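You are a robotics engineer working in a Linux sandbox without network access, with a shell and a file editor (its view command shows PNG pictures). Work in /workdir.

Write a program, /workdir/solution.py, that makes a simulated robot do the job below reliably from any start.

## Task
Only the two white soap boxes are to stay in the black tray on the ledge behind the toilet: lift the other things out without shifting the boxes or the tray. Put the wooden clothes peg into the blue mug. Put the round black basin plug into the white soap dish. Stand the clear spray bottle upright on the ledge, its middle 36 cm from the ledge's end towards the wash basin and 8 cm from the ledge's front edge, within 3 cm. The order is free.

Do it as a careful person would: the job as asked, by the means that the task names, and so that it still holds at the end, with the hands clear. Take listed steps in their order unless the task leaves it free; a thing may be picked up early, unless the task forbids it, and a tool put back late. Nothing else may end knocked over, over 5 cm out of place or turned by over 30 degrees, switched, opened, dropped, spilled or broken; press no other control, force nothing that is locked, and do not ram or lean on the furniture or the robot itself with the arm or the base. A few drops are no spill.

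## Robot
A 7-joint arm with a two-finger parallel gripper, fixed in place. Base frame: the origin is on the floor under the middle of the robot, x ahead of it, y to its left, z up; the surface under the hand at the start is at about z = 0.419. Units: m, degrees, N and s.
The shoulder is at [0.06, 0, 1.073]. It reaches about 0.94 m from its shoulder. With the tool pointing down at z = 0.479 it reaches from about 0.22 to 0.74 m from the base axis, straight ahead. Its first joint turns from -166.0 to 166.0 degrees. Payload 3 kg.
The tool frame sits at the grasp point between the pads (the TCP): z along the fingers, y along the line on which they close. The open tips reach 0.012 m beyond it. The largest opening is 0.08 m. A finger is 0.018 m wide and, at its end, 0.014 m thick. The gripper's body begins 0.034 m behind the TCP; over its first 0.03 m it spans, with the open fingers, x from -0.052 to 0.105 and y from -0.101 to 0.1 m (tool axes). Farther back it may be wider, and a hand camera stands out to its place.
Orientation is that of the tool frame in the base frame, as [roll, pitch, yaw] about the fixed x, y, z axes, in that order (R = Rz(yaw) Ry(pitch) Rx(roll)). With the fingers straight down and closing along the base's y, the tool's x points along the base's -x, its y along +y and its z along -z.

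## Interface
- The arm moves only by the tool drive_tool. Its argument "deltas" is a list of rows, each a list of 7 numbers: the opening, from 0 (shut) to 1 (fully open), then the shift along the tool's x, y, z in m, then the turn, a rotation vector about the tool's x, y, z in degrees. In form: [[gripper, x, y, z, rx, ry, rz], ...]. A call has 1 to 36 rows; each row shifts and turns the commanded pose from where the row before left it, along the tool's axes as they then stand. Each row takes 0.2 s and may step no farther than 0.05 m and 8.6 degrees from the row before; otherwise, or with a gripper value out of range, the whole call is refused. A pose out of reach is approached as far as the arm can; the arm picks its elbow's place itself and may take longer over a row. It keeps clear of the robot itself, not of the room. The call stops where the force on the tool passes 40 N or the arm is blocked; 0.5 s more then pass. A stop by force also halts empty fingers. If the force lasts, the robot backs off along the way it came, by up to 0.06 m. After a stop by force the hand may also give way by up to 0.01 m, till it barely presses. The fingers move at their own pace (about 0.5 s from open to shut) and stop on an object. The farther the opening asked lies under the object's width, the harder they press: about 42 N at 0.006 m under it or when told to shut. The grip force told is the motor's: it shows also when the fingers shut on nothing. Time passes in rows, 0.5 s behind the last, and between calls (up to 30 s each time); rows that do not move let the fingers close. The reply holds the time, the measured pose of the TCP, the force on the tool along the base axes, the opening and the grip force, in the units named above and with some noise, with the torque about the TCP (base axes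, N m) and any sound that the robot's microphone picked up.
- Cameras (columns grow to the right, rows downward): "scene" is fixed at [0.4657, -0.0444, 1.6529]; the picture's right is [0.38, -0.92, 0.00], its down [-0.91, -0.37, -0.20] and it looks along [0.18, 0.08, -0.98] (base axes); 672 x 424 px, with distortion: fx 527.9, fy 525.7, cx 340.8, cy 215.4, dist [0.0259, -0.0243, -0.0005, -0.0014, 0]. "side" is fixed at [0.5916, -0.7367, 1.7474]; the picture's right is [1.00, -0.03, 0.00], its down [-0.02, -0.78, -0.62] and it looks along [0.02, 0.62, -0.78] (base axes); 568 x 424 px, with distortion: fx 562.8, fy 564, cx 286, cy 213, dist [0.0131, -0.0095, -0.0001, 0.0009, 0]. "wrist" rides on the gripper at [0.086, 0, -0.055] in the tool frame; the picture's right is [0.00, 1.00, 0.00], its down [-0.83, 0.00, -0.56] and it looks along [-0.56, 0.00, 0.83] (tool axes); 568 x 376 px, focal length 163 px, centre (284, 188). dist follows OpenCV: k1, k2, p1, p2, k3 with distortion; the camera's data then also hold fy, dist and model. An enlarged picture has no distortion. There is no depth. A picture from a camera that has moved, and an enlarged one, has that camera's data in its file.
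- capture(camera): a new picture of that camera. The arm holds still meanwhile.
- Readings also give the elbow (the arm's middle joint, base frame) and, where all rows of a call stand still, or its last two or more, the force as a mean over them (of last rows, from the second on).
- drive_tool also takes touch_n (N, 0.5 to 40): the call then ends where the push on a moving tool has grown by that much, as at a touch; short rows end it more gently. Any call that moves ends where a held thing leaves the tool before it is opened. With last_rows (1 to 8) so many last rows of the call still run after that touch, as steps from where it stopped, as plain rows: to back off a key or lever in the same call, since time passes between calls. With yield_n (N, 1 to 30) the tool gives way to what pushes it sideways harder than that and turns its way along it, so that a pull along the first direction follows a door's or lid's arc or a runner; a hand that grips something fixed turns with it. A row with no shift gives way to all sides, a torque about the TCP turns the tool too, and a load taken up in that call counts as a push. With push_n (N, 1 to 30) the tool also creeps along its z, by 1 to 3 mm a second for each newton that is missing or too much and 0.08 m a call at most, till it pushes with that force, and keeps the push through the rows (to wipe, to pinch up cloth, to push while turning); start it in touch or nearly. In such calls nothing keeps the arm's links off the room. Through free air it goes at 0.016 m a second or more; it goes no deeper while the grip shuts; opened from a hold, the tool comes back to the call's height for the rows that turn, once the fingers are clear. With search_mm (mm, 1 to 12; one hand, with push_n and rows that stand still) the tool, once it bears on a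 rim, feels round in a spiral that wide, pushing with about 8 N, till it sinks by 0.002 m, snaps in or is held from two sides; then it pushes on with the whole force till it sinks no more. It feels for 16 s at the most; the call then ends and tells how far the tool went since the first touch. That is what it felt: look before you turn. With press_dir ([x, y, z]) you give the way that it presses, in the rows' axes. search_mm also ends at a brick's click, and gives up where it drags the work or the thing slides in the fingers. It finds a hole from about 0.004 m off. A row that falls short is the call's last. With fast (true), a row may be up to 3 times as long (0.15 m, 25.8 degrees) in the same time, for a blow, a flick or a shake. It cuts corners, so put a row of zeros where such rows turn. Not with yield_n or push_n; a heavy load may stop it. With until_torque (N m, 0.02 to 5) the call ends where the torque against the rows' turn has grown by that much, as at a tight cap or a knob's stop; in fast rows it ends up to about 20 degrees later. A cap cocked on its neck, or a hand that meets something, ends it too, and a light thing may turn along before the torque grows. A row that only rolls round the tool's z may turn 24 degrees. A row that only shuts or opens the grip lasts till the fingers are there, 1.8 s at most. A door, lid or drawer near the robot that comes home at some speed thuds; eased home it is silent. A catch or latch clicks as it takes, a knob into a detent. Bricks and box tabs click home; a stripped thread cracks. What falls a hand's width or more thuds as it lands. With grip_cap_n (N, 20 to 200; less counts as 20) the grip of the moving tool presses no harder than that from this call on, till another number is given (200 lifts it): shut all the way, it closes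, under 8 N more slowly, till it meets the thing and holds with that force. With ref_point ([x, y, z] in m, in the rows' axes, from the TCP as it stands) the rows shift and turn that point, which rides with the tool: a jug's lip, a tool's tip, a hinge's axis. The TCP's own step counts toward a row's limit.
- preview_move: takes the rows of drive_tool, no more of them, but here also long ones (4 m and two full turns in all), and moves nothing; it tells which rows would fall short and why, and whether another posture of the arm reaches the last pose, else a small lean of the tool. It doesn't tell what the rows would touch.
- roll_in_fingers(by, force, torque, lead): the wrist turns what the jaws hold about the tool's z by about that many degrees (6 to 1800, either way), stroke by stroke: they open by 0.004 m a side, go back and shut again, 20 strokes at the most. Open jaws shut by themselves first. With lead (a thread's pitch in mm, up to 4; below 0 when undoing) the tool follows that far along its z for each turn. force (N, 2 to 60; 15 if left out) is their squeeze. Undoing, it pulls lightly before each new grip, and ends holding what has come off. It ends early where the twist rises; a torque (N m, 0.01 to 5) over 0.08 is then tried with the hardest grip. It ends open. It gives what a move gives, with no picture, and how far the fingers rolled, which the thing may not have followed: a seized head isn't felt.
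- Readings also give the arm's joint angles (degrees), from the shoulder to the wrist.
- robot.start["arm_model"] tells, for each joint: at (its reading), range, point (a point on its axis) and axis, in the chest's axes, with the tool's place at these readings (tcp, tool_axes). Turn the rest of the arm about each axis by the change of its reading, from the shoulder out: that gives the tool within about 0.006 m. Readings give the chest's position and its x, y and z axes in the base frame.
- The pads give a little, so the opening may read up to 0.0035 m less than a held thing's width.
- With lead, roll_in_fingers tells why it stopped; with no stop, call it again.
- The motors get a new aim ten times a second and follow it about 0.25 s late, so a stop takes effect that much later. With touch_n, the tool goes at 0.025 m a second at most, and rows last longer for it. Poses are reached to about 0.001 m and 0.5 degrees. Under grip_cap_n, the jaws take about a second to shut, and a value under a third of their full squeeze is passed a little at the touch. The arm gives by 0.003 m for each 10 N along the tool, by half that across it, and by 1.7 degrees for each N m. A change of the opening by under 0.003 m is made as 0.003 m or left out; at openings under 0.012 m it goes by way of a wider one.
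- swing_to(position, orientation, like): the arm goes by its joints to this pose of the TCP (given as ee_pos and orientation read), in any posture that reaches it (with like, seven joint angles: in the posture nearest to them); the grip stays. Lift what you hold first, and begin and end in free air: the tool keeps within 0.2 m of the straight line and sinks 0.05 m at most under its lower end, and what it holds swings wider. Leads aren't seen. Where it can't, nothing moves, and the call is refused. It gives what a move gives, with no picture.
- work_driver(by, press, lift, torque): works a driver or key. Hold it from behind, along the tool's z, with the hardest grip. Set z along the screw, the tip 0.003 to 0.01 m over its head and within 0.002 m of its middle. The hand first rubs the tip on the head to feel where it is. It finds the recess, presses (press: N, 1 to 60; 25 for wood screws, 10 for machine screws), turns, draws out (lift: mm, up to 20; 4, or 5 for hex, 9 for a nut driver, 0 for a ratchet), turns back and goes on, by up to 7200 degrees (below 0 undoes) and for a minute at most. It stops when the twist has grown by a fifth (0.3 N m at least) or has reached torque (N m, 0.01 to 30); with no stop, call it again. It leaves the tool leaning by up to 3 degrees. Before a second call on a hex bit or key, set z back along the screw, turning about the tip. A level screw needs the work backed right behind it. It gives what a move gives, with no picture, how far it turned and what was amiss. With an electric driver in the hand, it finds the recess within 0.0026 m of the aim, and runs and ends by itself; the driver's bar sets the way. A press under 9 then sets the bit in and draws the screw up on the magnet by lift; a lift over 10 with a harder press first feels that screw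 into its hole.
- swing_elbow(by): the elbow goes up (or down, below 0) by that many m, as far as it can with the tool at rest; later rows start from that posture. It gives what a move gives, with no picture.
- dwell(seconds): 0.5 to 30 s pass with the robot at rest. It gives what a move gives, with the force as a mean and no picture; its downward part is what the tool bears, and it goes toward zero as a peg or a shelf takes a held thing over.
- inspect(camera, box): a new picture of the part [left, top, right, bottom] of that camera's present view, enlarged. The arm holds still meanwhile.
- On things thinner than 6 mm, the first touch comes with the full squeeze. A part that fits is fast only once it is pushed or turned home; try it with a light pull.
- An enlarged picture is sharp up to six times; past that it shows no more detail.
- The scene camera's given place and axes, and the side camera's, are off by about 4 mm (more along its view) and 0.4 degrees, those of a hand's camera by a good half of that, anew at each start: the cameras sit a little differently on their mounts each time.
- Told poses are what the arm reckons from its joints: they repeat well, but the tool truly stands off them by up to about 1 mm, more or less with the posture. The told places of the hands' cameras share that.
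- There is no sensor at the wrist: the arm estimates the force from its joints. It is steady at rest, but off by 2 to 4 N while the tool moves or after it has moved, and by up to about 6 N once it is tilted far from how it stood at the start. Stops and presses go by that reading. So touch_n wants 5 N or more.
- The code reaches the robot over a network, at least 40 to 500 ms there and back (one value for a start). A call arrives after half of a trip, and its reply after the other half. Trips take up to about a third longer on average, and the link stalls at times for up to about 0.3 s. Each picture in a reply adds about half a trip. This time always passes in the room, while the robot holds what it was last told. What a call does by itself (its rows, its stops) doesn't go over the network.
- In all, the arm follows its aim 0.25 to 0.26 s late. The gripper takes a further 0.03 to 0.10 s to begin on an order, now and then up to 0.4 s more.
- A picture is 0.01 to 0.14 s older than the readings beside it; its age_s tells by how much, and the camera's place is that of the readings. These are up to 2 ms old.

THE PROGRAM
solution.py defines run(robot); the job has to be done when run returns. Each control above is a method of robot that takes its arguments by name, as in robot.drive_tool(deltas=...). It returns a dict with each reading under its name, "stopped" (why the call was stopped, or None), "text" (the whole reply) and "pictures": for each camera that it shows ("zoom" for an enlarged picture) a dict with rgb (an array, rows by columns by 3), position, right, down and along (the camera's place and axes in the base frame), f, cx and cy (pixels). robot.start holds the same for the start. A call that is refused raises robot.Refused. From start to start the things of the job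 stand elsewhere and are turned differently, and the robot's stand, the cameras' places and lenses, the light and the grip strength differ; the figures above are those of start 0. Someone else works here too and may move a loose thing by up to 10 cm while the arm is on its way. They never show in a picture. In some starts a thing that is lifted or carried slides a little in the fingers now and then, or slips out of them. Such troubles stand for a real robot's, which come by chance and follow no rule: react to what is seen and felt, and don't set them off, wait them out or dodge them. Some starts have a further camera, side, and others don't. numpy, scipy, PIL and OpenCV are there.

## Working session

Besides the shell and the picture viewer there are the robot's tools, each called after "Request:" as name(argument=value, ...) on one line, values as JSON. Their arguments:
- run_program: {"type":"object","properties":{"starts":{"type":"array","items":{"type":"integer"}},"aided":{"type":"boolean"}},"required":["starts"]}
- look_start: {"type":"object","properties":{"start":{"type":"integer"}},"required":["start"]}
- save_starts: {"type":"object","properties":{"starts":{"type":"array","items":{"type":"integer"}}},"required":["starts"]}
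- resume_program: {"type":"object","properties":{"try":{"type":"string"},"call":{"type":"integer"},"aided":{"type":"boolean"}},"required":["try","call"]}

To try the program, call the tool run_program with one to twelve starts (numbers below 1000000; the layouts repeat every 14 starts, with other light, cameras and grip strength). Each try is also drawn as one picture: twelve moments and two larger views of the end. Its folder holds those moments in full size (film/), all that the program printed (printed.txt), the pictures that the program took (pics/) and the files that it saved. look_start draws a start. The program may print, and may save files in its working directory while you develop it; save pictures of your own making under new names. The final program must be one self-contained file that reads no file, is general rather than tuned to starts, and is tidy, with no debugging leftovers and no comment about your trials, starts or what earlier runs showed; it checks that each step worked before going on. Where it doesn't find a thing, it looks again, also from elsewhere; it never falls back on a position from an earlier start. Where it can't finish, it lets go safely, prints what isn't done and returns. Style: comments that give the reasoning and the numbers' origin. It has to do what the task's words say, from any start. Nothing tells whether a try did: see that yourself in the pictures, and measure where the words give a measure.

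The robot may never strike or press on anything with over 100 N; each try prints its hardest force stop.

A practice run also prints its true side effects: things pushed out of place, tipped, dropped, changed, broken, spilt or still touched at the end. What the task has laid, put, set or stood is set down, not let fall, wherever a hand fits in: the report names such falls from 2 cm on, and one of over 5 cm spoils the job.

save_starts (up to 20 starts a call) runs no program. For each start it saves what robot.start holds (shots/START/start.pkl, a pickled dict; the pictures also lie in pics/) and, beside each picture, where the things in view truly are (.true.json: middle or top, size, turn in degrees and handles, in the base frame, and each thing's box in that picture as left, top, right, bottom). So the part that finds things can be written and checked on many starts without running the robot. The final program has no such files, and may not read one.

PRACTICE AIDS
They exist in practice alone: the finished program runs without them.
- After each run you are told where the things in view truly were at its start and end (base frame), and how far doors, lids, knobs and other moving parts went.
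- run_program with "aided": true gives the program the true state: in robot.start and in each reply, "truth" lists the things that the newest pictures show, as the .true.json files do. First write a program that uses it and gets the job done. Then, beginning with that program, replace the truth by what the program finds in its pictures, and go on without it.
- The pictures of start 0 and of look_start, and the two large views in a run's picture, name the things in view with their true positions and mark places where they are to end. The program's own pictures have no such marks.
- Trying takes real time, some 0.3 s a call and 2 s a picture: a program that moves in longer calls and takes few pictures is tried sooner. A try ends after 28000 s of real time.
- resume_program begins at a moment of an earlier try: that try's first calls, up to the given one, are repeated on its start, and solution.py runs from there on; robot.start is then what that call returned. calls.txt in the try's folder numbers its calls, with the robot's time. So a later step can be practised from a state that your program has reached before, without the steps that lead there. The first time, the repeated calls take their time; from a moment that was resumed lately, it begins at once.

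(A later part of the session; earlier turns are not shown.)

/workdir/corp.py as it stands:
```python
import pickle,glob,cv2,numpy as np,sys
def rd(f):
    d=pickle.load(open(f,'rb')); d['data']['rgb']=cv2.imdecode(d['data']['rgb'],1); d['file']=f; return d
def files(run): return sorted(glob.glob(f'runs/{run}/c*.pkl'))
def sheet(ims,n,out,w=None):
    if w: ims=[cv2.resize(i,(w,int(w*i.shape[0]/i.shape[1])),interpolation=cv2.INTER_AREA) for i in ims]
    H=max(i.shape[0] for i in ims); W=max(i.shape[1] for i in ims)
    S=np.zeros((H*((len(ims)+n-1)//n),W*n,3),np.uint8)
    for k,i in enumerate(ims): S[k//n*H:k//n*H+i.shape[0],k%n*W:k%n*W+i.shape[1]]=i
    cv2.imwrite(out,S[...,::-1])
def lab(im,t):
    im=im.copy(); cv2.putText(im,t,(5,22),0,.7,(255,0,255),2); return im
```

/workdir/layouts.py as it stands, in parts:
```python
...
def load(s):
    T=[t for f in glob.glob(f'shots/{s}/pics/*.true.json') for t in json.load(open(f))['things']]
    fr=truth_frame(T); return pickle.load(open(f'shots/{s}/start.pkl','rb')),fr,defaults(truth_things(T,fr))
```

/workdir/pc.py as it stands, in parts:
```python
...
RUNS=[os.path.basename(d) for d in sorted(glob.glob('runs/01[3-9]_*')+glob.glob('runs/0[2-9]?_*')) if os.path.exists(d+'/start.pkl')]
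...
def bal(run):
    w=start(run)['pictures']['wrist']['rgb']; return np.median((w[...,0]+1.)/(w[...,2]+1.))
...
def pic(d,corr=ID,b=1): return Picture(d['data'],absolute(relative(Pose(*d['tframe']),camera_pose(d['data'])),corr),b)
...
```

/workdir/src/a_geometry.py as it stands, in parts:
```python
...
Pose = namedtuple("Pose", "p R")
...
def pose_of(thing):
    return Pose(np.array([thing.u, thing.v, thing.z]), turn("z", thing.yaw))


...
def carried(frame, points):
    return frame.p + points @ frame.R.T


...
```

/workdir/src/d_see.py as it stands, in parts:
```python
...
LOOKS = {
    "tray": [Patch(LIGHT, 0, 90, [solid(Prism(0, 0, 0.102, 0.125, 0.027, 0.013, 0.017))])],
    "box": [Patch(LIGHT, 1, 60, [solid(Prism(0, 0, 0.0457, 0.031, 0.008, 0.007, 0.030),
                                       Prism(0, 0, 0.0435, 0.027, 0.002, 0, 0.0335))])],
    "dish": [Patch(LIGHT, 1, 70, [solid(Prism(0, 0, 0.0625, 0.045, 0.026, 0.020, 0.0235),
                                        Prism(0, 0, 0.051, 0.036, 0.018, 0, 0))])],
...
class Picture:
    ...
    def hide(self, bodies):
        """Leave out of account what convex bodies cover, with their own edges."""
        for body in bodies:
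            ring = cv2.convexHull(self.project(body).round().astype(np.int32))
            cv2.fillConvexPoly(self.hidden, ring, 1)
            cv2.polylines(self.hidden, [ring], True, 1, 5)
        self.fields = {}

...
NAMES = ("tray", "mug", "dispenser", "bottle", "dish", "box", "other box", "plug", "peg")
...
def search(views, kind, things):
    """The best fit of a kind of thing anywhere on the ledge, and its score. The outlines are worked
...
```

Request:
run_program(starts=[43,44,45,46,47,48,49,50,51,52,53,54], aided=true)

```text
start 43: the program ran to its end; ended at 290 s after 258 calls; force stops 0; side effects: none; picture: runs/015_start43/film.png
truly, at the start (base frame, m): clothes peg middle [0.356, 0.655, 0.598], turned 45.0 degrees; mug middle [0.692, 0.408, 0.636], turned 45.0 degrees; plain spray bottle middle [0.357, 0.781, 0.675], turned -65.0 degrees; toilet ledge top [0.618, 0.462, 0.589], turned -45.0 degrees; basin plug middle [0.41, 0.714, 0.608], turned -45.0 degrees; soap dish middle [0.602, 0.459, 0.601], turned 45.0 degrees
truly, at the end (base frame, m): clothes peg middle [0.695, 0.405, 0.631], turned -179.0 degrees; mug middle [0.692, 0.408, 0.636], turned 45.0 degrees; plain spray bottle middle [0.546, 0.53, 0.671], turned -80.0 degrees; toilet ledge top [0.618, 0.462, 0.589], turned -45.0 degrees; basin plug middle [0.6, 0.461, 0.613], turned -95.0 degrees; soap dish middle [0.602, 0.459, 0.601], turned 45.0 degrees; plain spray trigger middle [0.542, 0.555, 0.763], turned to -0.0 degrees (shut 0.0, open 22.0); plain spray head middle [0.545, 0.536, 0.695], turned -80.0 degrees; soap box middle [0.313, 0.712, 0.61], turned 45.0 degrees; soap box middle [0.408, 0.617, 0.61], turned 45.0 degrees; tray middle [0.371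, 0.678, 0.597], turned -45.0 degrees; flush button middle [0.654, 0.456, 0.998], slid to -0.0 (shut 0.0, open 0.012); hand spray trigger middle [0.288, 0.645, 0.465], turned to -0.0 degrees (shut 0.0, open 10.0); hand spray middle [0.259, 0.615, 0.445], turned -45.0 degrees
truly, parts that move: plain spray trigger turns from 0 (shut) to 22 (open) degrees: -0 at the start, -0 to -0 on the way, -0 at the end; flush button slides from 0 (shut) to 12 (open) mm: -0 at the start, -0 to -0 on the way, -0 at the end; beige jaw turns from 0 (shut) to 16 (open) degrees: -0 at the start, -0 to -0 on the way, -0 at the end; dispenser key slides from 0 (shut) to 8 (open) mm: -0 at the start, -0 to -0 on the way, -0 at the end; hand spray trigger turns from 0 (shut) to 10 (open) degrees: -0 at the start, -0 to -0 on the way, -0 at the end; angle valve knob turns from 0 (shut) to 90 (open) degrees: 90 at the start, 90 to 90 on the way, 90 at the end; toilet lid turns from 0 (shut) to 99 (open) degrees: -0 at the start, -0 to -0 on the way, -0 at the end; toilet seat turns from 0 (shut) to 97 (open) degrees: -0 at the start, -0 to -0 on the way, -0 at the end

start 44: the program ran to its end; ended at 272 s after 256 calls; force stops 0; side effects: none; picture: runs/015_start44/film.png
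truly, at the start (base frame, m): clothes peg middle [0.665, 0.211, 0.598], turned 0.0 degrees; mug middle [0.728, -0.209, 0.636], turned 0.0 degrees; plain spray bottle middle [0.755, 0.3, 0.675], turned -110.0 degrees; toilet ledge top [0.713, -0.11, 0.589], turned -90.0 degrees; basin plug middle [0.745, 0.215, 0.608], turned -90.0 degrees; soap dish middle [0.7, -0.109, 0.601], turned 0.0 degrees; flush button middle [0.735, -0.14, 0.998], slid to -0.0 (shut 0.0, open 0.012); plain spray head middle [0.757, 0.305, 0.699], turned -110.0 degrees; soap box middle [0.675, 0.148, 0.61], turned 0.0 degrees
truly, at the end (base frame, m): clothes peg middle [0.724, -0.21, 0.63], turned 159.0 degrees; mug middle [0.728, -0.209, 0.636], turned 0.0 degrees; plain spray bottle middle [0.713, -0.01, 0.671], turned -95.0 degrees; toilet ledge top [0.713, -0.11, 0.589], turned -90.0 degrees; basin plug middle [0.703, -0.109, 0.613], turned -140.0 degrees; soap dish middle [0.7, -0.109, 0.601], turned 0.0 degrees; plain spray trigger middle [0.715, 0.015, 0.763], turned to -0.0 degrees (shut 0.0, open 22.0); plain spray head middle [0.713, -0.004, 0.695], turned -95.0 degrees; soap box middle [0.675, 0.282, 0.61], turned 0.0 degrees; soap box middle [0.675, 0.148, 0.61], turned 0.0 degrees; tray middle [0.692, 0.217, 0.597], turned -90.0 degrees; flush button middle [0.735, -0.14, 0.998], slid to -0.0 (shut 0.0, open 0.012); hand spray trigger middle [0.61, 0.252, 0.465], turned to -0.0 degrees (shut 0.0, open 10.0); hand spray middle [0.568, 0.252, 0.445], turned -90.0 degrees
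truly, parts that move: flush button slides from 0 (shut) to 12 (open) mm: -0 at the start, -0 to -0 on the way, -0 at the end; beige jaw turns from 0 (shut) to 16 (open) degrees: -0 at the start, -0 to -0 on the way, -0 at the end; dispenser key slides from 0 (shut) to 8 (open) mm: -0 at the start, -0 to -0 on the way, -0 at the end; hand spray trigger turns from 0 (shut) to 10 (open) degrees: -0 at the start, -0 to -0 on the way, -0 at the end; plain spray trigger turns from 0 (shut) to 22 (open) degrees: -0 at the start, -0 to -0 on the way, -0 at the end; angle valve knob turns from 0 (shut) to 90 (open) degrees: 90 at the start, 90 to 90 on the way, 90 at the end; toilet lid turns from 0 (shut) to 99 (open) degrees: -0 at the start, -0 to -0 on the way, -0 at the end; toilet seat turns from 0 (shut) to 97 (open) degrees: -0 at the start, -0 to -0 on the way, -0 at the end

start 45: the program ran to its end; ended at 296 s after 263 calls; force stops 0; side effects: none; picture: runs/015_start45/film.png
truly, at the start (base frame, m): clothes peg middle [0.765, 0.161, 0.598], turned 0.0 degrees; mug middle [0.828, -0.293, 0.636], turned 0.0 degrees; plain spray bottle middle [0.855, 0.25, 0.675], turned -110.0 degrees; toilet ledge top [0.814, -0.16, 0.589], turned -90.0 degrees; basin plug middle [0.845, 0.165, 0.608], turned -90.0 degrees; soap dish middle [0.789, -0.194, 0.601], turned 180.0 degrees; plain spray head middle [0.857, 0.256, 0.699], turned -110.0 degrees; plain spray trigger middle [0.864, 0.274, 0.767], turned to -0.0 degrees (shut 0.0, open 22.0); soap box middle [0.775, 0.232, 0.61], turned 0.0 degrees
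truly, at the end (base frame, m): clothes peg middle [0.808, -0.306, 0.633], turned 61.0 degrees; mug middle [0.828, -0.293, 0.636], turned 0.0 degrees; plain spray bottle middle [0.813, -0.059, 0.671], turned -123.0 degrees; toilet ledge top [0.814, -0.16, 0.589], turned -90.0 degrees; basin plug middle [0.789, -0.192, 0.613], turned -135.0 degrees; soap dish middle [0.79, -0.194, 0.601], turned 180.0 degrees; plain spray trigger middle [0.827, -0.038, 0.763], turned to -0.0 degrees (shut 0.0, open 22.0); plain spray head middle [0.816, -0.054, 0.695], turned -123.0 degrees; soap box middle [0.775, 0.232, 0.61], turned 0.0 degrees; soap box middle [0.775, 0.098, 0.61], turned 0.0 degrees; tray middle [0.792, 0.167, 0.597], turned -90.0 degrees; flush button middle [0.835, -0.19, 0.998], slid to -0.0 (shut 0.0, open 0.012); hand spray trigger middle [0.71, 0.202, 0.465], turned to -0.0 degrees (shut 0.0, open 10.0); hand spray middle [0.668, 0.202, 0.445], turned -90.0 degrees
truly, parts that move: plain spray trigger turns from 0 (shut) to 22 (open) degrees: -0 at the start, -0 to -0 on the way, -0 at the end; beige jaw turns from 0 (shut) to 16 (open) degrees: -0 at the start, -0 to -0 on the way, -0 at the end; flush button slides from 0 (shut) to 12 (open) mm: -0 at the start, -0 to -0 on the way, -0 at the end; hand spray trigger turns from 0 (shut) to 10 (open) degrees: -0 at the start, -0 to -0 on the way, -0 at the end; dispenser key slides from 0 (shut) to 8 (open) mm: -0 at the start, -0 to -0 on the way, -0 at the end; angle valve knob turns from 0 (shut) to 90 (open) degrees: 90 at the start, 90 to 90 on the way, 90 at the end; toilet lid turns from 0 (shut) to 99 (open) degrees: -0 at the start, -0 to -0 on the way, -0 at the end; toilet seat turns from 0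 (shut) to 97 (open) degrees: -0 at the start, -0 to -0 on the way, -0 at the end

start 46: the program ran to its end; ended at 276 s after 261 calls; force stops 0; side effects: none; picture: runs/015_start46/film.png
truly, at the start (base frame, m): clothes peg middle [0.665, 0.261, 0.598], turned 0.0 degrees; mug middle [0.703, -0.18, 0.636], turned 0.0 degrees; plain spray bottle middle [0.755, 0.35, 0.675], turned -110.0 degrees; toilet ledge top [0.714, -0.06, 0.589], turned -90.0 degrees; basin plug middle [0.745, 0.265, 0.608], turned -90.0 degrees; soap dish middle [0.675, -0.08, 0.601], turned 0.0 degrees; flush button middle [0.735, -0.09, 0.998], slid to -0.0 (shut 0.0, open 0.012); soap box middle [0.675, 0.198, 0.61], turned 0.0 degrees; plain spray head middle [0.757, 0.356, 0.699], turned -110.0 degrees
truly, at the end (base frame, m): clothes peg middle [0.7, -0.18, 0.63], turned 158.0 degrees; mug middle [0.703, -0.18, 0.636], turned 0.0 degrees; plain spray bottle middle [0.714, 0.039, 0.671], turned -113.0 degrees; toilet ledge top [0.714, -0.06, 0.589], turned -90.0 degrees; basin plug middle [0.676, -0.079, 0.613], turned -140.0 degrees; soap dish middle [0.675, -0.08, 0.601], turned 0.0 degrees; plain spray trigger middle [0.724, 0.062, 0.763], turned to -0.0 degrees (shut 0.0, open 22.0); plain spray head middle [0.716, 0.044, 0.695], turned -113.0 degrees; soap box middle [0.675, 0.332, 0.61], turned 0.0 degrees; soap box middle [0.675, 0.198, 0.61], turned 0.0 degrees; tray middle [0.692, 0.267, 0.597], turned -90.0 degrees; flush button middle [0.735, -0.09, 0.998], slid to -0.0 (shut 0.0, open 0.012); hand spray trigger middle [0.61, 0.302, 0.465], turned to -0.0 degrees (shut 0.0, open 10.0); hand spray middle [0.568, 0.302, 0.445],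 turned -90.0 degrees
truly, parts that move: flush button slides from 0 (shut) to 12 (open) mm: -0 at the start, -0 to -0 on the way, -0 at the end; beige jaw turns from 0 (shut) to 16 (open) degrees: -0 at the start, -0 to -0 on the way, -0 at the end; plain spray trigger turns from 0 (shut) to 22 (open) degrees: -0 at the start, -0 to -0 on the way, -0 at the end; dispenser key slides from 0 (shut) to 8 (open) mm: -0 at the start, -0 to -0 on the way, -0 at the end; hand spray trigger turns from 0 (shut) to 10 (open) degrees: -0 at the start, -0 to -0 on the way, -0 at the end; angle valve knob turns from 0 (shut) to 90 (open) degrees: 90 at the start, 90 to 90 on the way, 90 at the end; toilet lid turns from 0 (shut) to 99 (open) degrees: -0 at the start, -0 to -0 on the way, -0 at the end; toilet seat turns from 0 (shut) to 97 (open) degrees: -0 at the start, -0 to -0 on the way, -0 at the end

start 47: the program ran to its end; ended at 266 s after 256 calls; force stops 0; side effects: none; picture: runs/015_start47/film.png
truly, at the start (base frame, m): clothes peg middle [0.32, 0.62, 0.598], turned 45.0 degrees; mug middle [0.66, 0.335, 0.636], turned 45.0 degrees; plain spray bottle middle [0.321, 0.746, 0.675], turned -65.0 degrees; toilet ledge top [0.582, 0.427, 0.589], turned -45.0 degrees; basin plug middle [0.374, 0.679, 0.608], turned -45.0 degrees; soap dish middle [0.569, 0.386, 0.601], turned 45.0 degrees; plain spray head middle [0.319, 0.752, 0.699], turned -65.0 degrees; plain spray trigger middle [0.311, 0.769, 0.767], turned to -0.0 degrees (shut 0.0, open 22.0); beige jaw middle [0.313, 0.623, 0.598], turned to -0.0 degrees (shut 0.0, open 16.0); soap box middle [0.278, 0.677, 0.61], turned 45.0 degrees; soap box middle [0.372, 0.582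, 0.61], turned 45.0 degrees; tray middle [0.336, 0.643, 0.597], turned -45.0 degrees
truly, at the end (base frame, m): clothes peg middle [0.655, 0.335, 0.63], turned -149.0 degrees; mug middle [0.66, 0.335, 0.636], turned 45.0 degrees; plain spray bottle middle [0.511, 0.496, 0.671], turned -70.0 degrees; toilet ledge top [0.582, 0.427, 0.589], turned -45.0 degrees; basin plug middle [0.565, 0.386, 0.613], turned -95.0 degrees; soap dish middle [0.569, 0.386, 0.601], turned 45.0 degrees; plain spray trigger middle [0.502, 0.52, 0.763], turned to -0.0 degrees (shut 0.0, open 22.0); plain spray head middle [0.509, 0.502, 0.695], turned -70.0 degrees; soap box middle [0.277, 0.677, 0.61], turned 45.0 degrees; soap box middle [0.372, 0.582, 0.61], turned 45.0 degrees; tray middle [0.335, 0.643, 0.597], turned -45.0 degrees; flush button middle [0.618, 0.421, 0.998], slid to -0.0 (shut 0.0, open 0.012); hand spray trigger middle [0.253, 0.609, 0.465], turned to -0.0 degrees (shut 0.0, open 10.0); hand spray middle [0.223, 0.58, 0.445], turned -45.0 degrees
truly, parts that move: plain spray trigger turns from 0 (shut) to 22 (open) degrees: -0 at the start, -0 to -0 on the way, -0 at the end; beige jaw turns from 0 (shut) to 16 (open) degrees: -0 at the start, -0 to -0 on the way, -0 at the end; flush button slides from 0 (shut) to 12 (open) mm: -0 at the start, -0 to -0 on the way, -0 at the end; dispenser key slides from 0 (shut) to 8 (open) mm: -0 at the start, -0 to -0 on the way, -0 at the end; hand spray trigger turns from 0 (shut) to 10 (open) degrees: -0 at the start, -0 to -0 on the way, -0 at the end; angle valve knob turns from 0 (shut) to 90 (open) degrees: 90 at the start, 90 to 90 on the way, 90 at the end; toilet lid turns from 0 (shut) to 99 (open) degrees: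 -0 at the start, -0 to -0 on the way, -0 at the end; toilet seat turns from 0 (shut) to 97 (open) degrees: -0 at the start, -0 to -0 on the way, -0 at the end

start 48: the program ran to its end; ended at 365 s after 313 calls; force stops 0; side effects: none; picture: runs/015_start48/film.png
truly, at the start (base frame, m): clothes peg middle [0.665, 0.211, 0.598], turned 0.0 degrees; mug middle [0.701, -0.23, 0.636], turned 0.0 degrees; plain spray bottle middle [0.755, 0.3, 0.675], turned -110.0 degrees; toilet ledge top [0.714, -0.11, 0.589], turned -90.0 degrees; basin plug middle [0.745, 0.215, 0.608], turned -90.0 degrees; soap dish middle [0.731, -0.119, 0.601], turned -15.0 degrees; flush button middle [0.735, -0.14, 0.998], slid to -0.0 (shut 0.0, open 0.012); plain spray head middle [0.757, 0.306, 0.699], turned -110.0 degrees; soap box middle [0.675, 0.148, 0.61], turned 0.0 degrees; beige jaw middle [0.661, 0.219, 0.598], turned to -0.0 degrees (shut 0.0, open 16.0)
truly, at the end (base frame, m): clothes peg middle [0.698, -0.234, 0.631], turned 157.0 degrees; mug middle [0.701, -0.23, 0.636], turned 0.0 degrees; plain spray bottle middle [0.713, -0.008, 0.671], turned -90.0 degrees; toilet ledge top [0.714, -0.11, 0.589], turned -90.0 degrees; basin plug middle [0.719, -0.115, 0.613], turned -70.0 degrees; soap dish middle [0.731, -0.119, 0.601], turned -15.0 degrees; plain spray trigger middle [0.713, 0.017, 0.763], turned to -0.0 degrees (shut 0.0, open 22.0); plain spray head middle [0.713, -0.002, 0.695], turned -90.0 degrees; soap box middle [0.675, 0.282, 0.61], turned 0.0 degrees; soap box middle [0.675, 0.148, 0.61], turned 0.0 degrees; tray middle [0.692, 0.217, 0.597], turned -90.0 degrees; flush button middle [0.735, -0.14, 0.998],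 slid to -0.0 (shut 0.0, open 0.012); hand spray trigger middle [0.61, 0.252, 0.465], turned to -0.0 degrees (shut 0.0, open 10.0); hand spray middle [0.568, 0.252, 0.445], turned -90.0 degrees
truly, parts that move: flush button slides from 0 (shut) to 12 (open) mm: -0 at the start, -0 to -0 on the way, -0 at the end; beige jaw turns from 0 (shut) to 16 (open) degrees: -0 at the start, -0 to -0 on the way, -0 at the end; dispenser key slides from 0 (shut) to 8 (open) mm: -0 at the start, -0 to -0 on the way, -0 at the end; hand spray trigger turns from 0 (shut) to 10 (open) degrees: -0 at the start, -0 to -0 on the way, -0 at the end; plain spray trigger turns from 0 (shut) to 22 (open) degrees: -0 at the start, -0 to -0 on the way, -0 at the end; angle valve knob turns from 0 (shut) to 90 (open) degrees: 90 at the start, 90 to 90 on the way, 90 at the end; toilet lid turns from 0 (shut) to 99 (open) degrees: -0 at the start, -0 to -0 on the way, -0 at the end

start 49: the program ran to its end; ended at 271 s after 258 calls; force stops 0; side effects: none; picture: runs/015_start49/film.png
truly, at the start (base frame, m): clothes peg middle [0.356, 0.655, 0.598], turned 45.0 degrees; mug middle [0.72, 0.396, 0.636], turned -132.0 degrees; plain spray bottle middle [0.357, 0.781, 0.675], turned -65.0 degrees; toilet ledge top [0.617, 0.462, 0.589], turned -45.0 degrees; basin plug middle [0.41, 0.714, 0.608], turned -45.0 degrees; soap dish middle [0.607, 0.424, 0.601], turned 45.0 degrees
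truly, at the end (base frame, m): clothes peg middle [0.729, 0.413, 0.619], turned 32.0 degrees; mug middle [0.72, 0.396, 0.636], turned -132.0 degrees; plain spray bottle middle [0.549, 0.533, 0.671], turned -79.0 degrees; toilet ledge top [0.617, 0.462, 0.589], turned -45.0 degrees; basin plug middle [0.609, 0.426, 0.613], turned -75.0 degrees; soap dish middle [0.607, 0.424, 0.601], turned 45.0 degrees; plain spray trigger middle [0.544, 0.557, 0.763], turned to -0.0 degrees (shut 0.0, open 22.0); plain spray head middle [0.548, 0.539, 0.695], turned -79.0 degrees; soap box middle [0.313, 0.712, 0.61], turned 45.0 degrees; soap box middle [0.408, 0.618, 0.61], turned 45.0 degrees; tray middle [0.37, 0.679, 0.597], turned -45.0 degrees; flush button middle [0.654, 0.456, 0.998], slid to -0.0 (shut 0.0, open 0.012); hand spray trigger middle [0.288, 0.645, 0.465], turned to -0.0 degrees (shut 0.0, open 10.0); hand spray middle [0.259, 0.615, 0.445], turned -45.0 degrees
truly, parts that move: plain spray trigger turns from 0 (shut) to 22 (open) degrees: -0 at the start, -0 to -0 on the way, -0 at the end; beige jaw turns from 0 (shut) to 16 (open) degrees: -0 at the start, -0 to -0 on the way, -0 at the end; flush button slides from 0 (shut) to 12 (open) mm: -0 at the start, -0 to -0 on the way, -0 at the end; hand spray trigger turns from 0 (shut) to 10 (open) degrees: -0 at the start, -0 to -0 on the way, -0 at the end; dispenser key slides from 0 (shut) to 8 (open) mm: -0 at the start, -0 to -0 on the way, -0 at the end; angle valve knob turns from 0 (shut) to 90 (open) degrees: 90 at the start, 90 to 90 on the way, 90 at the end; toilet lid turns from 0 (shut) to 99 (open) degrees: -0 at the start, -0 to -0 on the way, -0 at the end; toilet seat turns from 0 (shut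) to 97 (open) degrees: -0 at the start, -0 to -0 on the way, -0 at the end

start 50: the program ran to its end; ended at 350 s after 285 calls; force stops 0; side effects: none; picture: runs/015_start50/film.png
truly, at the start (base frame, m): clothes peg middle [0.715, 0.211, 0.598], turned 0.0 degrees; mug middle [0.778, -0.265, 0.636], turned 0.0 degrees; plain spray bottle middle [0.805, 0.3, 0.675], turned -110.0 degrees; toilet ledge top [0.764, -0.11, 0.589], turned -90.0 degrees; basin plug middle [0.795, 0.215, 0.608], turned -90.0 degrees; soap dish middle [0.75, -0.128, 0.601], turned 95.0 degrees; dispenser lid middle [0.775, -0.41, 0.771], turned -125.0 degrees; flush button middle [0.785, -0.14, 0.998], slid to -0.0 (shut 0.0, open 0.012); squeegee middle [0.54, -0.76, 0.812], turned -2.0 degrees
truly, at the end (base frame, m): clothes peg middle [0.763, -0.246, 0.631], turned -77.0 degrees; mug middle [0.778, -0.265, 0.636], turned 0.0 degrees; plain spray bottle middle [0.762, -0.01, 0.671], turned -119.0 degrees; toilet ledge top [0.764, -0.11, 0.589], turned -90.0 degrees; basin plug middle [0.754, -0.126, 0.613], turned -130.0 degrees; soap dish middle [0.75, -0.128, 0.601], turned 95.0 degrees; plain spray trigger middle [0.774, 0.012, 0.763], turned to -0.0 degrees (shut 0.0, open 22.0); plain spray head middle [0.765, -0.005, 0.695], turned -119.0 degrees; soap box middle [0.725, 0.282, 0.61], turned 0.0 degrees; soap box middle [0.725, 0.148, 0.61], turned 0.0 degrees; tray middle [0.742, 0.217, 0.597], turned -90.0 degrees; flush button middle [0.785, -0.14, 0.998], slid to -0.0 (shut 0.0, open 0.012); hand spray trigger middle [0.66, 0.252, 0.465], turned to -0.0 degrees (shut 0.0, open 10.0); hand spray middle [0.618, 0.252, 0.445],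 turned -90.0 degrees
truly, parts that move: flush button slides from 0 (shut) to 12 (open) mm: -0 at the start, -0 to -0 on the way, -0 at the end; dispenser key slides from 0 (shut) to 8 (open) mm: -0 at the start, -0 to -0 on the way, -0 at the end; plain spray trigger turns from 0 (shut) to 22 (open) degrees: -0 at the start, -0 to -0 on the way, -0 at the end; beige jaw turns from 0 (shut) to 16 (open) degrees: -0 at the start, -0 to -0 on the way, -0 at the end; hand spray trigger turns from 0 (shut) to 10 (open) degrees: -0 at the start, -0 to -0 on the way, -0 at the end; angle valve knob turns from 0 (shut) to 90 (open) degrees: 90 at the start, 90 to 90 on the way, 90 at the end; toilet lid turns from 0 (shut) to 99 (open) degrees: -0 at the start, -0 to -0 on the way, -0 at the end; toilet seat turns from 0 (shut) to 97 (open) degrees: -0 at the start, -0 to -0 on the way, -0 at the end

start 51: the program ran to its end; ended at 307 s after 278 calls; force stops 0; side effects: none; picture: runs/015_start51/film.png
truly, at the start (base frame, m): clothes peg middle [0.62, -0.321, 0.598], turned -45.0 degrees; mug middle [0.333, -0.696, 0.636], turned -45.0 degrees; plain spray bottle middle [0.746, -0.322, 0.675], turned -155.0 degrees; toilet ledge top [0.427, -0.582, 0.589], turned -135.0 degrees; basin plug middle [0.679, -0.375, 0.608], turned -135.0 degrees; soap dish middle [0.406, -0.59, 0.601], turned -1.0 degrees; flush button middle [0.42, -0.618, 0.998], slid to -0.0 (shut 0.0, open 0.012); dispenser lid middle [0.228, -0.797, 0.771], turned -170.0 degrees; soap box middle [0.582, -0.373, 0.61], turned -45.0 degrees
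truly, at the end (base frame, m): clothes peg middle [0.328, -0.694, 0.63], turned 107.0 degrees; mug middle [0.333, -0.696, 0.636], turned -45.0 degrees; plain spray bottle middle [0.497, -0.511, 0.671], turned -141.0 degrees; toilet ledge top [0.427, -0.582, 0.589], turned -135.0 degrees; basin plug middle [0.406, -0.588, 0.613], turned -180.0 degrees; soap dish middle [0.406, -0.59, 0.601], turned -1.0 degrees; plain spray trigger middle [0.516, -0.495, 0.763], turned to -0.0 degrees (shut 0.0, open 22.0); plain spray head middle [0.501, -0.507, 0.695], turned -141.0 degrees; soap box middle [0.677, -0.278, 0.61], turned -45.0 degrees; soap box middle [0.582, -0.373, 0.61], turned -45.0 degrees; tray middle [0.643, -0.336, 0.597], turned -135.0 degrees; flush button middle [0.42, -0.618, 0.998], slid to -0.0 (shut 0.0, open 0.012); hand spray trigger middle [0.609, -0.253, 0.465], turned to -0.0 degrees (shut 0.0, open 10.0); hand spray middle [0.58, -0.223, 0.445], turned -135.0 degrees
truly, parts that move: flush button slides from 0 (shut) to 12 (open) mm: -0 at the start, -0 to -0 on the way, -0 at the end; dispenser key slides from 0 (shut) to 8 (open) mm: -0 at the start, -0 to -0 on the way, -0 at the end; beige jaw turns from 0 (shut) to 16 (open) degrees: -0 at the start, -0 to -0 on the way, -0 at the end; hand spray trigger turns from 0 (shut) to 10 (open) degrees: -0 at the start, -0 to -0 on the way, -0 at the end; plain spray trigger turns from 0 (shut) to 22 (open) degrees: -0 at the start, -0 to -0 on the way, -0 at the end; angle valve knob turns from 0 (shut) to 90 (open) degrees: 90 at the start, 90 to 90 on the way, 90 at the end; toilet lid turns from 0 (shut) to 99 (open) degrees: -0 at the start, -0 to -0 on the way, -0 at the end; toilet seat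 turns from 0 (shut) to 97 (open) degrees: -0 at the start, -0 to -0 on the way, -0 at the end

start 52: the program ran to its end; ended at 274 s after 255 calls; force stops 0; side effects: none; picture: runs/015_start52/film.png
truly, at the start (base frame, m): clothes peg middle [0.356, 0.655, 0.598], turned 45.0 degrees; mug middle [0.693, 0.407, 0.636], turned 45.0 degrees; plain spray bottle middle [0.357, 0.781, 0.675], turned -65.0 degrees; toilet ledge top [0.618, 0.462, 0.589], turned -45.0 degrees; basin plug middle [0.41, 0.714, 0.608], turned -45.0 degrees; soap dish middle [0.602, 0.458, 0.601], turned 45.0 degrees; flush button middle [0.654, 0.456, 0.998], slid to -0.0 (shut 0.0, open 0.012); dispenser lid middle [0.793, 0.303, 0.771], turned -80.0 degrees; dispenser key middle [0.748, 0.295, 0.639], slid to -0.0 (shut 0.0, open 0.008); wall soap dispenser middle [0.786, 0.301, 0.677], turned -80.0 degrees
truly, at the end (base frame, m): clothes peg middle [0.691, 0.402, 0.63], turned -174.0 degrees; mug middle [0.693, 0.407, 0.636], turned 45.0 degrees; plain spray bottle middle [0.545, 0.532, 0.671], turned -79.0 degrees; toilet ledge top [0.618, 0.462, 0.589], turned -45.0 degrees; basin plug middle [0.6, 0.459, 0.613], turned -95.0 degrees; soap dish middle [0.603, 0.458, 0.601], turned 45.0 degrees; plain spray trigger middle [0.541, 0.557, 0.763], turned to -0.0 degrees (shut 0.0, open 22.0); plain spray head middle [0.544, 0.538, 0.695], turned -79.0 degrees; soap box middle [0.313, 0.712, 0.61], turned 45.0 degrees; soap box middle [0.408, 0.617, 0.61], turned 45.0 degrees; tray middle [0.371, 0.678, 0.597], turned -45.0 degrees; flush button middle [0.654, 0.456, 0.998], slid to -0.0 (shut 0.0, open 0.012); hand spray trigger middle [0.288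, 0.645, 0.465], turned to -0.0 degrees (shut 0.0, open 10.0); hand spray middle [0.259, 0.615, 0.445], turned -45.0 degrees
truly, parts that move: flush button slides from 0 (shut) to 12 (open) mm: -0 at the start, -0 to -0 on the way, -0 at the end; dispenser key slides from 0 (shut) to 8 (open) mm: -0 at the start, -0 to -0 on the way, -0 at the end; beige jaw turns from 0 (shut) to 16 (open) degrees: -0 at the start, -0 to -0 on the way, -0 at the end; hand spray trigger turns from 0 (shut) to 10 (open) degrees: -0 at the start, -0 to -0 on the way, -0 at the end; plain spray trigger turns from 0 (shut) to 22 (open) degrees: -0 at the start, -0 to -0 on the way, -0 at the end; angle valve knob turns from 0 (shut) to 90 (open) degrees: 90 at the start, 90 to 90 on the way, 90 at the end; toilet lid turns from 0 (shut) to 99 (open) degrees: -0 at the start, -0 to -0 on the way, -0 at the end; toilet seat turns from 0 (shut) to 97 (open) degrees: -0 at the start, -0 to -0 on the way, -0 at the end

start 53: the program ran to its end; ended at 263 s after 265 calls; force stops 0; side effects: none; picture: runs/015_start53/film.png
truly, at the start (base frame, m): clothes peg middle [0.715, 0.211, 0.598], turned 0.0 degrees; mug middle [0.778, -0.257, 0.636], turned 0.0 degrees; plain spray bottle middle [0.805, 0.3, 0.675], turned -110.0 degrees; toilet ledge top [0.763, -0.11, 0.589], turned -90.0 degrees; basin plug middle [0.795, 0.215, 0.608], turned -90.0 degrees; soap dish middle [0.717, -0.122, 0.601], turned 92.0 degrees; plain spray head middle [0.807, 0.305, 0.699], turned -110.0 degrees
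truly, at the end (base frame, m): clothes peg middle [0.772, -0.262, 0.63], turned 143.0 degrees; mug middle [0.778, -0.257, 0.636], turned 0.0 degrees; plain spray bottle middle [0.762, -0.012, 0.671], turned -119.0 degrees; toilet ledge top [0.763, -0.11, 0.589], turned -90.0 degrees; basin plug middle [0.718, -0.123, 0.613], turned -110.0 degrees; soap dish middle [0.717, -0.122, 0.601], turned 92.0 degrees; plain spray trigger middle [0.774, 0.01, 0.763], turned to -0.0 degrees (shut 0.0, open 22.0); plain spray head middle [0.765, -0.006, 0.695], turned -119.0 degrees; soap box middle [0.725, 0.282, 0.61], turned 0.0 degrees; soap box middle [0.725, 0.148, 0.61], turned 0.0 degrees; tray middle [0.742, 0.217, 0.597], turned -90.0 degrees; flush button middle [0.785, -0.14, 0.998], slid to -0.0 (shut 0.0, open 0.012); hand spray trigger middle [0.66, 0.252, 0.465], turned to -0.0 degrees (shut 0.0, open 10.0); hand spray middle [0.618, 0.252, 0.445], turned -90.0 degrees
truly, parts that move: beige jaw turns from 0 (shut) to 16 (open) degrees: -0 at the start, -0 to -0 on the way, -0 at the end; flush button slides from 0 (shut) to 12 (open) mm: -0 at the start, -0 to -0 on the way, -0 at the end; dispenser key slides from 0 (shut) to 8 (open) mm: -0 at the start, -0 to -0 on the way, -0 at the end; hand spray trigger turns from 0 (shut) to 10 (open) degrees: -0 at the start, -0 to -0 on the way, -0 at the end; plain spray trigger turns from 0 (shut) to 22 (open) degrees: -0 at the start, -0 to -0 on the way, -0 at the end; angle valve knob turns from 0 (shut) to 90 (open) degrees: 90 at the start, 90 to 90 on the way, 90 at the end; toilet lid turns from 0 (shut) to 99 (open) degrees: -0 at the start, -0 to -0 on the way, -0 at the end; toilet seat turns from 0 (shut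) to 97 (open) degrees: -0 at the start, -0 to -0 on the way, -0 at the end

start 54: the program ran to its end; ended at 269 s after 274 calls; force stops 0; side effects: none; picture: runs/015_start54/film.png
truly, at the start (base frame, m): clothes peg middle [0.497, 0.372, 0.598], turned 45.0 degrees; mug middle [0.831, 0.128, 0.636], turned 45.0 degrees; plain spray bottle middle [0.498, 0.499, 0.675], turned -65.0 degrees; toilet ledge top [0.759, 0.18, 0.589], turned -45.0 degrees; basin plug middle [0.551, 0.432, 0.608], turned -45.0 degrees; soap dish middle [0.741, 0.178, 0.601], turned 45.0 degrees; flush button middle [0.795, 0.173, 0.998], slid to -0.0 (shut 0.0, open 0.012)
truly, at the end (base frame, m): clothes peg middle [0.826, 0.132, 0.632], turned -134.0 degrees; mug middle [0.831, 0.128, 0.636], turned 45.0 degrees; plain spray bottle middle [0.687, 0.249, 0.671], turned -50.0 degrees; toilet ledge top [0.759, 0.18, 0.589], turned -45.0 degrees; basin plug middle [0.741, 0.18, 0.613], turned -95.0 degrees; soap dish middle [0.741, 0.179, 0.601], turned 45.0 degrees; plain spray trigger middle [0.671, 0.268, 0.763], turned to -0.0 degrees (shut 0.0, open 22.0); plain spray head middle [0.683, 0.253, 0.695], turned -50.0 degrees; soap box middle [0.454, 0.429, 0.61], turned 45.0 degrees; soap box middle [0.549, 0.335, 0.61], turned 45.0 degrees; tray middle [0.512, 0.396, 0.597], turned -45.0 degrees; flush button middle [0.795, 0.173, 0.998], slid to -0.0 (shut 0.0, open 0.012); hand spray trigger middle [0.429, 0.362, 0.465], turned to -0.0 degrees (shut 0.0, open 10.0); hand spray middle [0.4, 0.333, 0.445], turned -45.0 degrees
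truly, parts that move: flush button slides from 0 (shut) to 12 (open) mm: -0 at the start, -0 to -0 on the way, -0 at the end; dispenser key slides from 0 (shut) to 8 (open) mm: -0 at the start, -0 to -0 on the way, -0 at the end; beige jaw turns from 0 (shut) to 16 (open) degrees: -0 at the start, -0 to -0 on the way, -0 at the end; plain spray trigger turns from 0 (shut) to 22 (open) degrees: -0 at the start, -0 to -0 on the way, -0 at the end; hand spray trigger turns from 0 (shut) to 10 (open) degrees: -0 at the start, -0 to -0 on the way, -0 at the end; angle valve knob turns from 0 (shut) to 90 (open) degrees: 90 at the start, 90 to 90 on the way, 90 at the end; toilet lid turns from 0 (shut) to 99 (open) degrees: -0 at the start, -0 to -0 on the way, -0 at the end; toilet seat turns from 0 (shut) to 97 (open) degrees: -0 at the start, -0 to -0 on the way, -0 at the end
```

```bash
cd /workdir; cat > summ.py <<'EOF'
import sys,glob,re,ast
mins={}
for d in sorted(glob.glob(f'runs/{sys.argv[1]}_*')):
    L=open(d+'/log.txt').read().split('\n'); out=[]; fr=''; worst=0
    for l in L:
        if ' survey ' in l:
            m=re.search(r'frame (\S+ \S+ \S+)',l); fr=m.group(1) if m else ''
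            for k,a,b in re.findall(r'(\w+) (-?\d+),(-?\d+)',l):
                if k not in('peg','disp'): worst=max(worst,abs(int(a)),abs(int(b)))
            if "['" in l: out.append(l[:60])
        elif l.startswith('min scores'):
            for k,v in ast.literal_eval(l[11:]).items(): mins.setdefault(k,[]).append(v)
        elif 'room' in l and 'Planner' in l: out.append(re.sub(r'\[\d+\] Planner (\w+) room (\S+).*',r'\1 \2',l))
        elif 'grip ' in l: out.append(re.sub(r'.*grip (\d+) N.*',r'\1N',l))
        elif 'force on the tool changed' in l: out.append('touch'+re.search(r'\[\d+',l).group()+']')
        elif 'TRUTH' in l: out.append(re.sub(r'\s+',' ',re.sub(r' drive_tool| tcp.*|TRUTH ','',l)))
        elif l.startswith('Done'): out.append('DONE')
        elif l and not l.startswith('real'): out.append(l.strip().replace('Carrying the ','')[:150])
    print(d[9:],'| frame',fr,'worst',worst,'|','; '.join(out))
print({k:min(v) for k,v in mins.items()})
EOF
python3 summ.py 015
```

```text
start43 | frame -0.4 -1.5 -0.02 worst 2 | peg 6.7; 28N; peg: it slid in the fingers.;  [92 t=104.0] peg [ 0.084 -0.554 0.022 163. ] -> [ 0.091 -0.558 0.007 136. ]; plug 7.2; 28N; touch[156]; bottle 8.0; 28N; touch[245]; DONE
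start44 | frame 0.6 -0.5 -0.01 worst 2 | peg 6.6; 43N;  [89 t=96.5] peg [ 0.082 -0.562 0.018 161. ] -> [ 0.09 -0.564 0.007 159. ]; plug 7.2; 43N; touch[152]; bottle 8.6; 43N; bottle: it slid in the fingers.; DONE
start45 | frame 0.1 1.1 -0.07 worst 2 | peg 3.9; 30N;  [92 t=102.7] peg [ 0.085 -0.595 0.037 173. ] -> [ 0.071 -0.604 0.01 61. ]; plug 7.2; 30N; touch[159]; bottle 8.0; 30N; touch[249]; DONE
start46 | frame -0.2 -0.3 0.00 worst 2 | peg 6.0; 41N;  [96 t=100.6] peg [ 0.057 -0.582 0.02 158. ] -> [ 0.065 -0.584 0.007 158. ]; plug 7.2; 41N; touch[159]; bottle 8.0; 41N; touch[248]; DONE
start47 | frame -1.1 0.1 -0.02 worst 3 | peg 6.7; 43N;  [93 t=98.0] peg [ 0.057 -0.58 0.021 159. ] -> [ 0.066 -0.581 0.007 166. ]; plug 7.2; 43N; touch[156]; bottle 8.0; 43N; touch[244]; DONE
start48 | frame 1.7 -0.1 -0.06 worst 4 | peg 6.7; 37N;  [36 t=46.0] peg [ 0.032 -0.134 0.053 0. ] -> [ 0.022 -0.133 0.006 0. ]; peg: it slipped out.;  [37 t=47.5] peg [ 0.022 -0.133 0.006 0. ] -> [ 0.018 -0.135 0.004 1. ]; Setback: the peg has to be taken up again.; peg 6.6; 37N; peg: it slid in the fingers.; peg: it slid in the fingers.;  [149 t=176.9] peg [ 0.056 -0.582 0.021 160. ] -> [ 0.062 -0.588 0.007 157. ]; plug 6.5; 37N; touch[211];  [212 t=259.0] plug [ 0.086 -0.465 0.009 0. ] -> [ 0.084 -0.465 0.004 0. ]; bottle 8.6; 37N; bottle: it slid in the fingers.; bottle: it slid in the fingers.; touch[301];  [302 t=351.2] bottle [ 0.081 -0.359 0. 90. ] -> [ 0.079 -0.357 0. 90. ]; DONE
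start49 | frame 1.4 -1.0 0.04 worst 3 | peg 6.8; 27N;  [92 t=96.2] peg [ 0.138 -0.575 0.044 -26. ] -> [ 0.125 -0.57 0.007 -13. ]; plug 6.8; 27N; touch[156]; bottle 8.0; 27N; touch[245]; DONE
start50 | frame 1.0 1.1 -0.15 worst 3 | peg 6.2;  [21 t=34.9] peg [ 0.031 -0.135 0.004 0. ] -> [ 0.008 -0.153 0.004 -8. ]; Setback: the peg isn't where it was.; peg 4.3; 21N;  [116 t=143.9] peg [ 0.083 -0.616 0.037 165. ] -> [ 0.083 -0.595 0.007 -77. ]; plug 7.0; 21N; touch[182]; bottle 8.0; 21N; touch[271]; DONE
start51 | frame 0.1 0.0 -0.01 worst 2 | peg 3.8; 20N; peg: it slid in the fingers.;  [104 t=115.5] peg [ 0.082 -0.607 0.023 160. ] -> [ 0.087 -0.613 0.007 152. ]; plug 7.2; 20N; touch[166]; bottle 8.6; 21N; bottle: it slid in the fingers.; bottle: it slid in the fingers.; DONE
start52 | frame -0.7 1.3 -0.03 worst 3 | peg 6.7; 26N;  [88 t=94.1] peg [ 0.08 -0.553 0.019 160. ] -> [ 0.087 -0.557 0.007 141. ]; plug 7.2; 27N; touch[152]; bottle 8.0; 26N; touch[242]; DONE
start53 | frame 1.2 -1.7 -0.12 worst 2 | peg 6.4; 29N;  [95 t=95.0] peg [ 0.082 -0.609 0.019 159. ] -> [ 0.087 -0.615 0.007 143. ]; plug 7.2; 30N; touch[161]; bottle 8.0; 29N; touch[251]; DONE
start54 | frame -1.5 -0.3 -0.02 worst 2 | peg 3.7; 35N; peg: it slid in the fingers.;  [98 t=97.4] peg [ 0.084 -0.551 0.048 170. ] -> [ 0.094 -0.545 0.007 -179. ]; plug 7.2; 34N; touch[159]; bottle 8.6; 34N; bottle: it slid in the fingers.; bottle: it slid in the fingers.; touch[259]; DONE
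{'spot': 0.29, 'tray': 0.46, 'mug': 0.39, 'dispenser': 0.56, 'bottle': 0.41, 'dish': 0.56, 'box': 0.71, 'plug': 0.46, 'peg': 0.48, 'ledge': 0.43, 't_peg': 0.69, 'h_peg': 0.55, 't_mug': 0.49, 't_plug': 0.27, 't_dish': 0.42, 't_bottle': 0.27, 'h_bottle': 0.25}
```

```bash
cd /workdir && grep -o "'mug': 0.[0-9]*" runs/015_*/log.txt | sort -t: -k3 | head -3; cat > t10.py <<'EOF'
# true and false (thing hidden) search scores in the first and last survey
from pc import *
import sys
E={}
for run in [r for r in RUNS if r[:3]>='014'][int(sys.argv[1])::2]:
    b=bal(run); ds=[d for d in map(rd,files(run)) if d['tag']=='']
    for i in (0,len(ds)-4):
        ps=[pic(d,Pose(*d['corr']),b) for d in ds[i:i+4]]; views=[ps[:2],ps[2:]]; things={}
        for name in NAMES:
            kind=name.split()[-1]
            s,t=search(views,kind,things)
            if kind=='peg' and i: E.setdefault(kind,[]).append([1,s]); continue
            qs=[pic(d,Pose(*d['corr']),b) for d in ds[i:i+4]]
            for p,q in zip(ps,qs):
                q.hidden=p.hidden.copy(); q.hide([carried(pose_of(x),body) for x in [t]+[y for y in things.values() if y.kind==kind] for patch in LOOKS[kind] for body in patch.bodies])
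            f=search([qs[:2],qs[2:]],kind,things)[0] if name!='box' else 0
            E.setdefault(kind,[]).append([s,f]); things[name]=t
            if kind in('mug','dispenser','bottle'):
                for p in ps: p.hide([carried(pose_of(t),body) for patch in LOOKS[kind] for body in patch.bodies])
pickle.dump(E,open('v/e%s.pkl'%sys.argv[1],'wb'))
EOF
(python3 t10.py 0 & python3 t10.py 1; wait); python3 - <<'EOF'
import pickle,numpy as np
np.set_printoptions(precision=2,suppress=True,linewidth=200)
A,B=[pickle.load(open(f'/workdir/v/e{i}.pkl','rb')) for i in (0,1)]
for k in A:
    r=np.array(A[k]+B[k]); print(k,'true',np.sort(r[:,0])[:4],'false',np.sort(r[:,1])[::-1][:4])
EOF
```

```text
runs/015_start54/log.txt:'mug': 0.39
runs/015_start48/log.txt:'mug': 0.46
runs/015_start43/log.txt:'mug': 0.51
tray true [0.48 0.49 0.49 0.49] false [0.64 0.64 0.64 0.63]
mug true [0.41 0.42 0.46 0.47] false [0.12 0.12 0.12 0.12]
dispenser true [0.56 0.56 0.56 0.57] false [0.26 0.25 0.25 0.25]
bottle true [0.41 0.42 0.43 0.43] false [0.34 0.32 0.31 0.3 ]
dish true [0.56 0.57 0.59 0.62] false [0.62 0.59 0.58 0.46]
box true [0.73 0.73 0.73 0.73] false [0.47 0.47 0.46 0.45]
plug true [0.47 0.47 0.48 0.49] false [0.51 0.4  0.39 0.38]
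peg true [0.48 0.49 0.5  0.53] false [0.42 0.41 0.35 0.33]
```

```bash
cd /workdir && python3 - <<'EOF'
from pc import *
ims=[]
for run in ['015_start48','015_start49','015_start45','015_start50']:
    ds=[d for d in map(rd,files(run)[-4:])]; ims.append(lab(ds[1]['data']['rgb'],run))
sheet(ims,2,'v/a.png')
EOF
```

```text
(no output)
```

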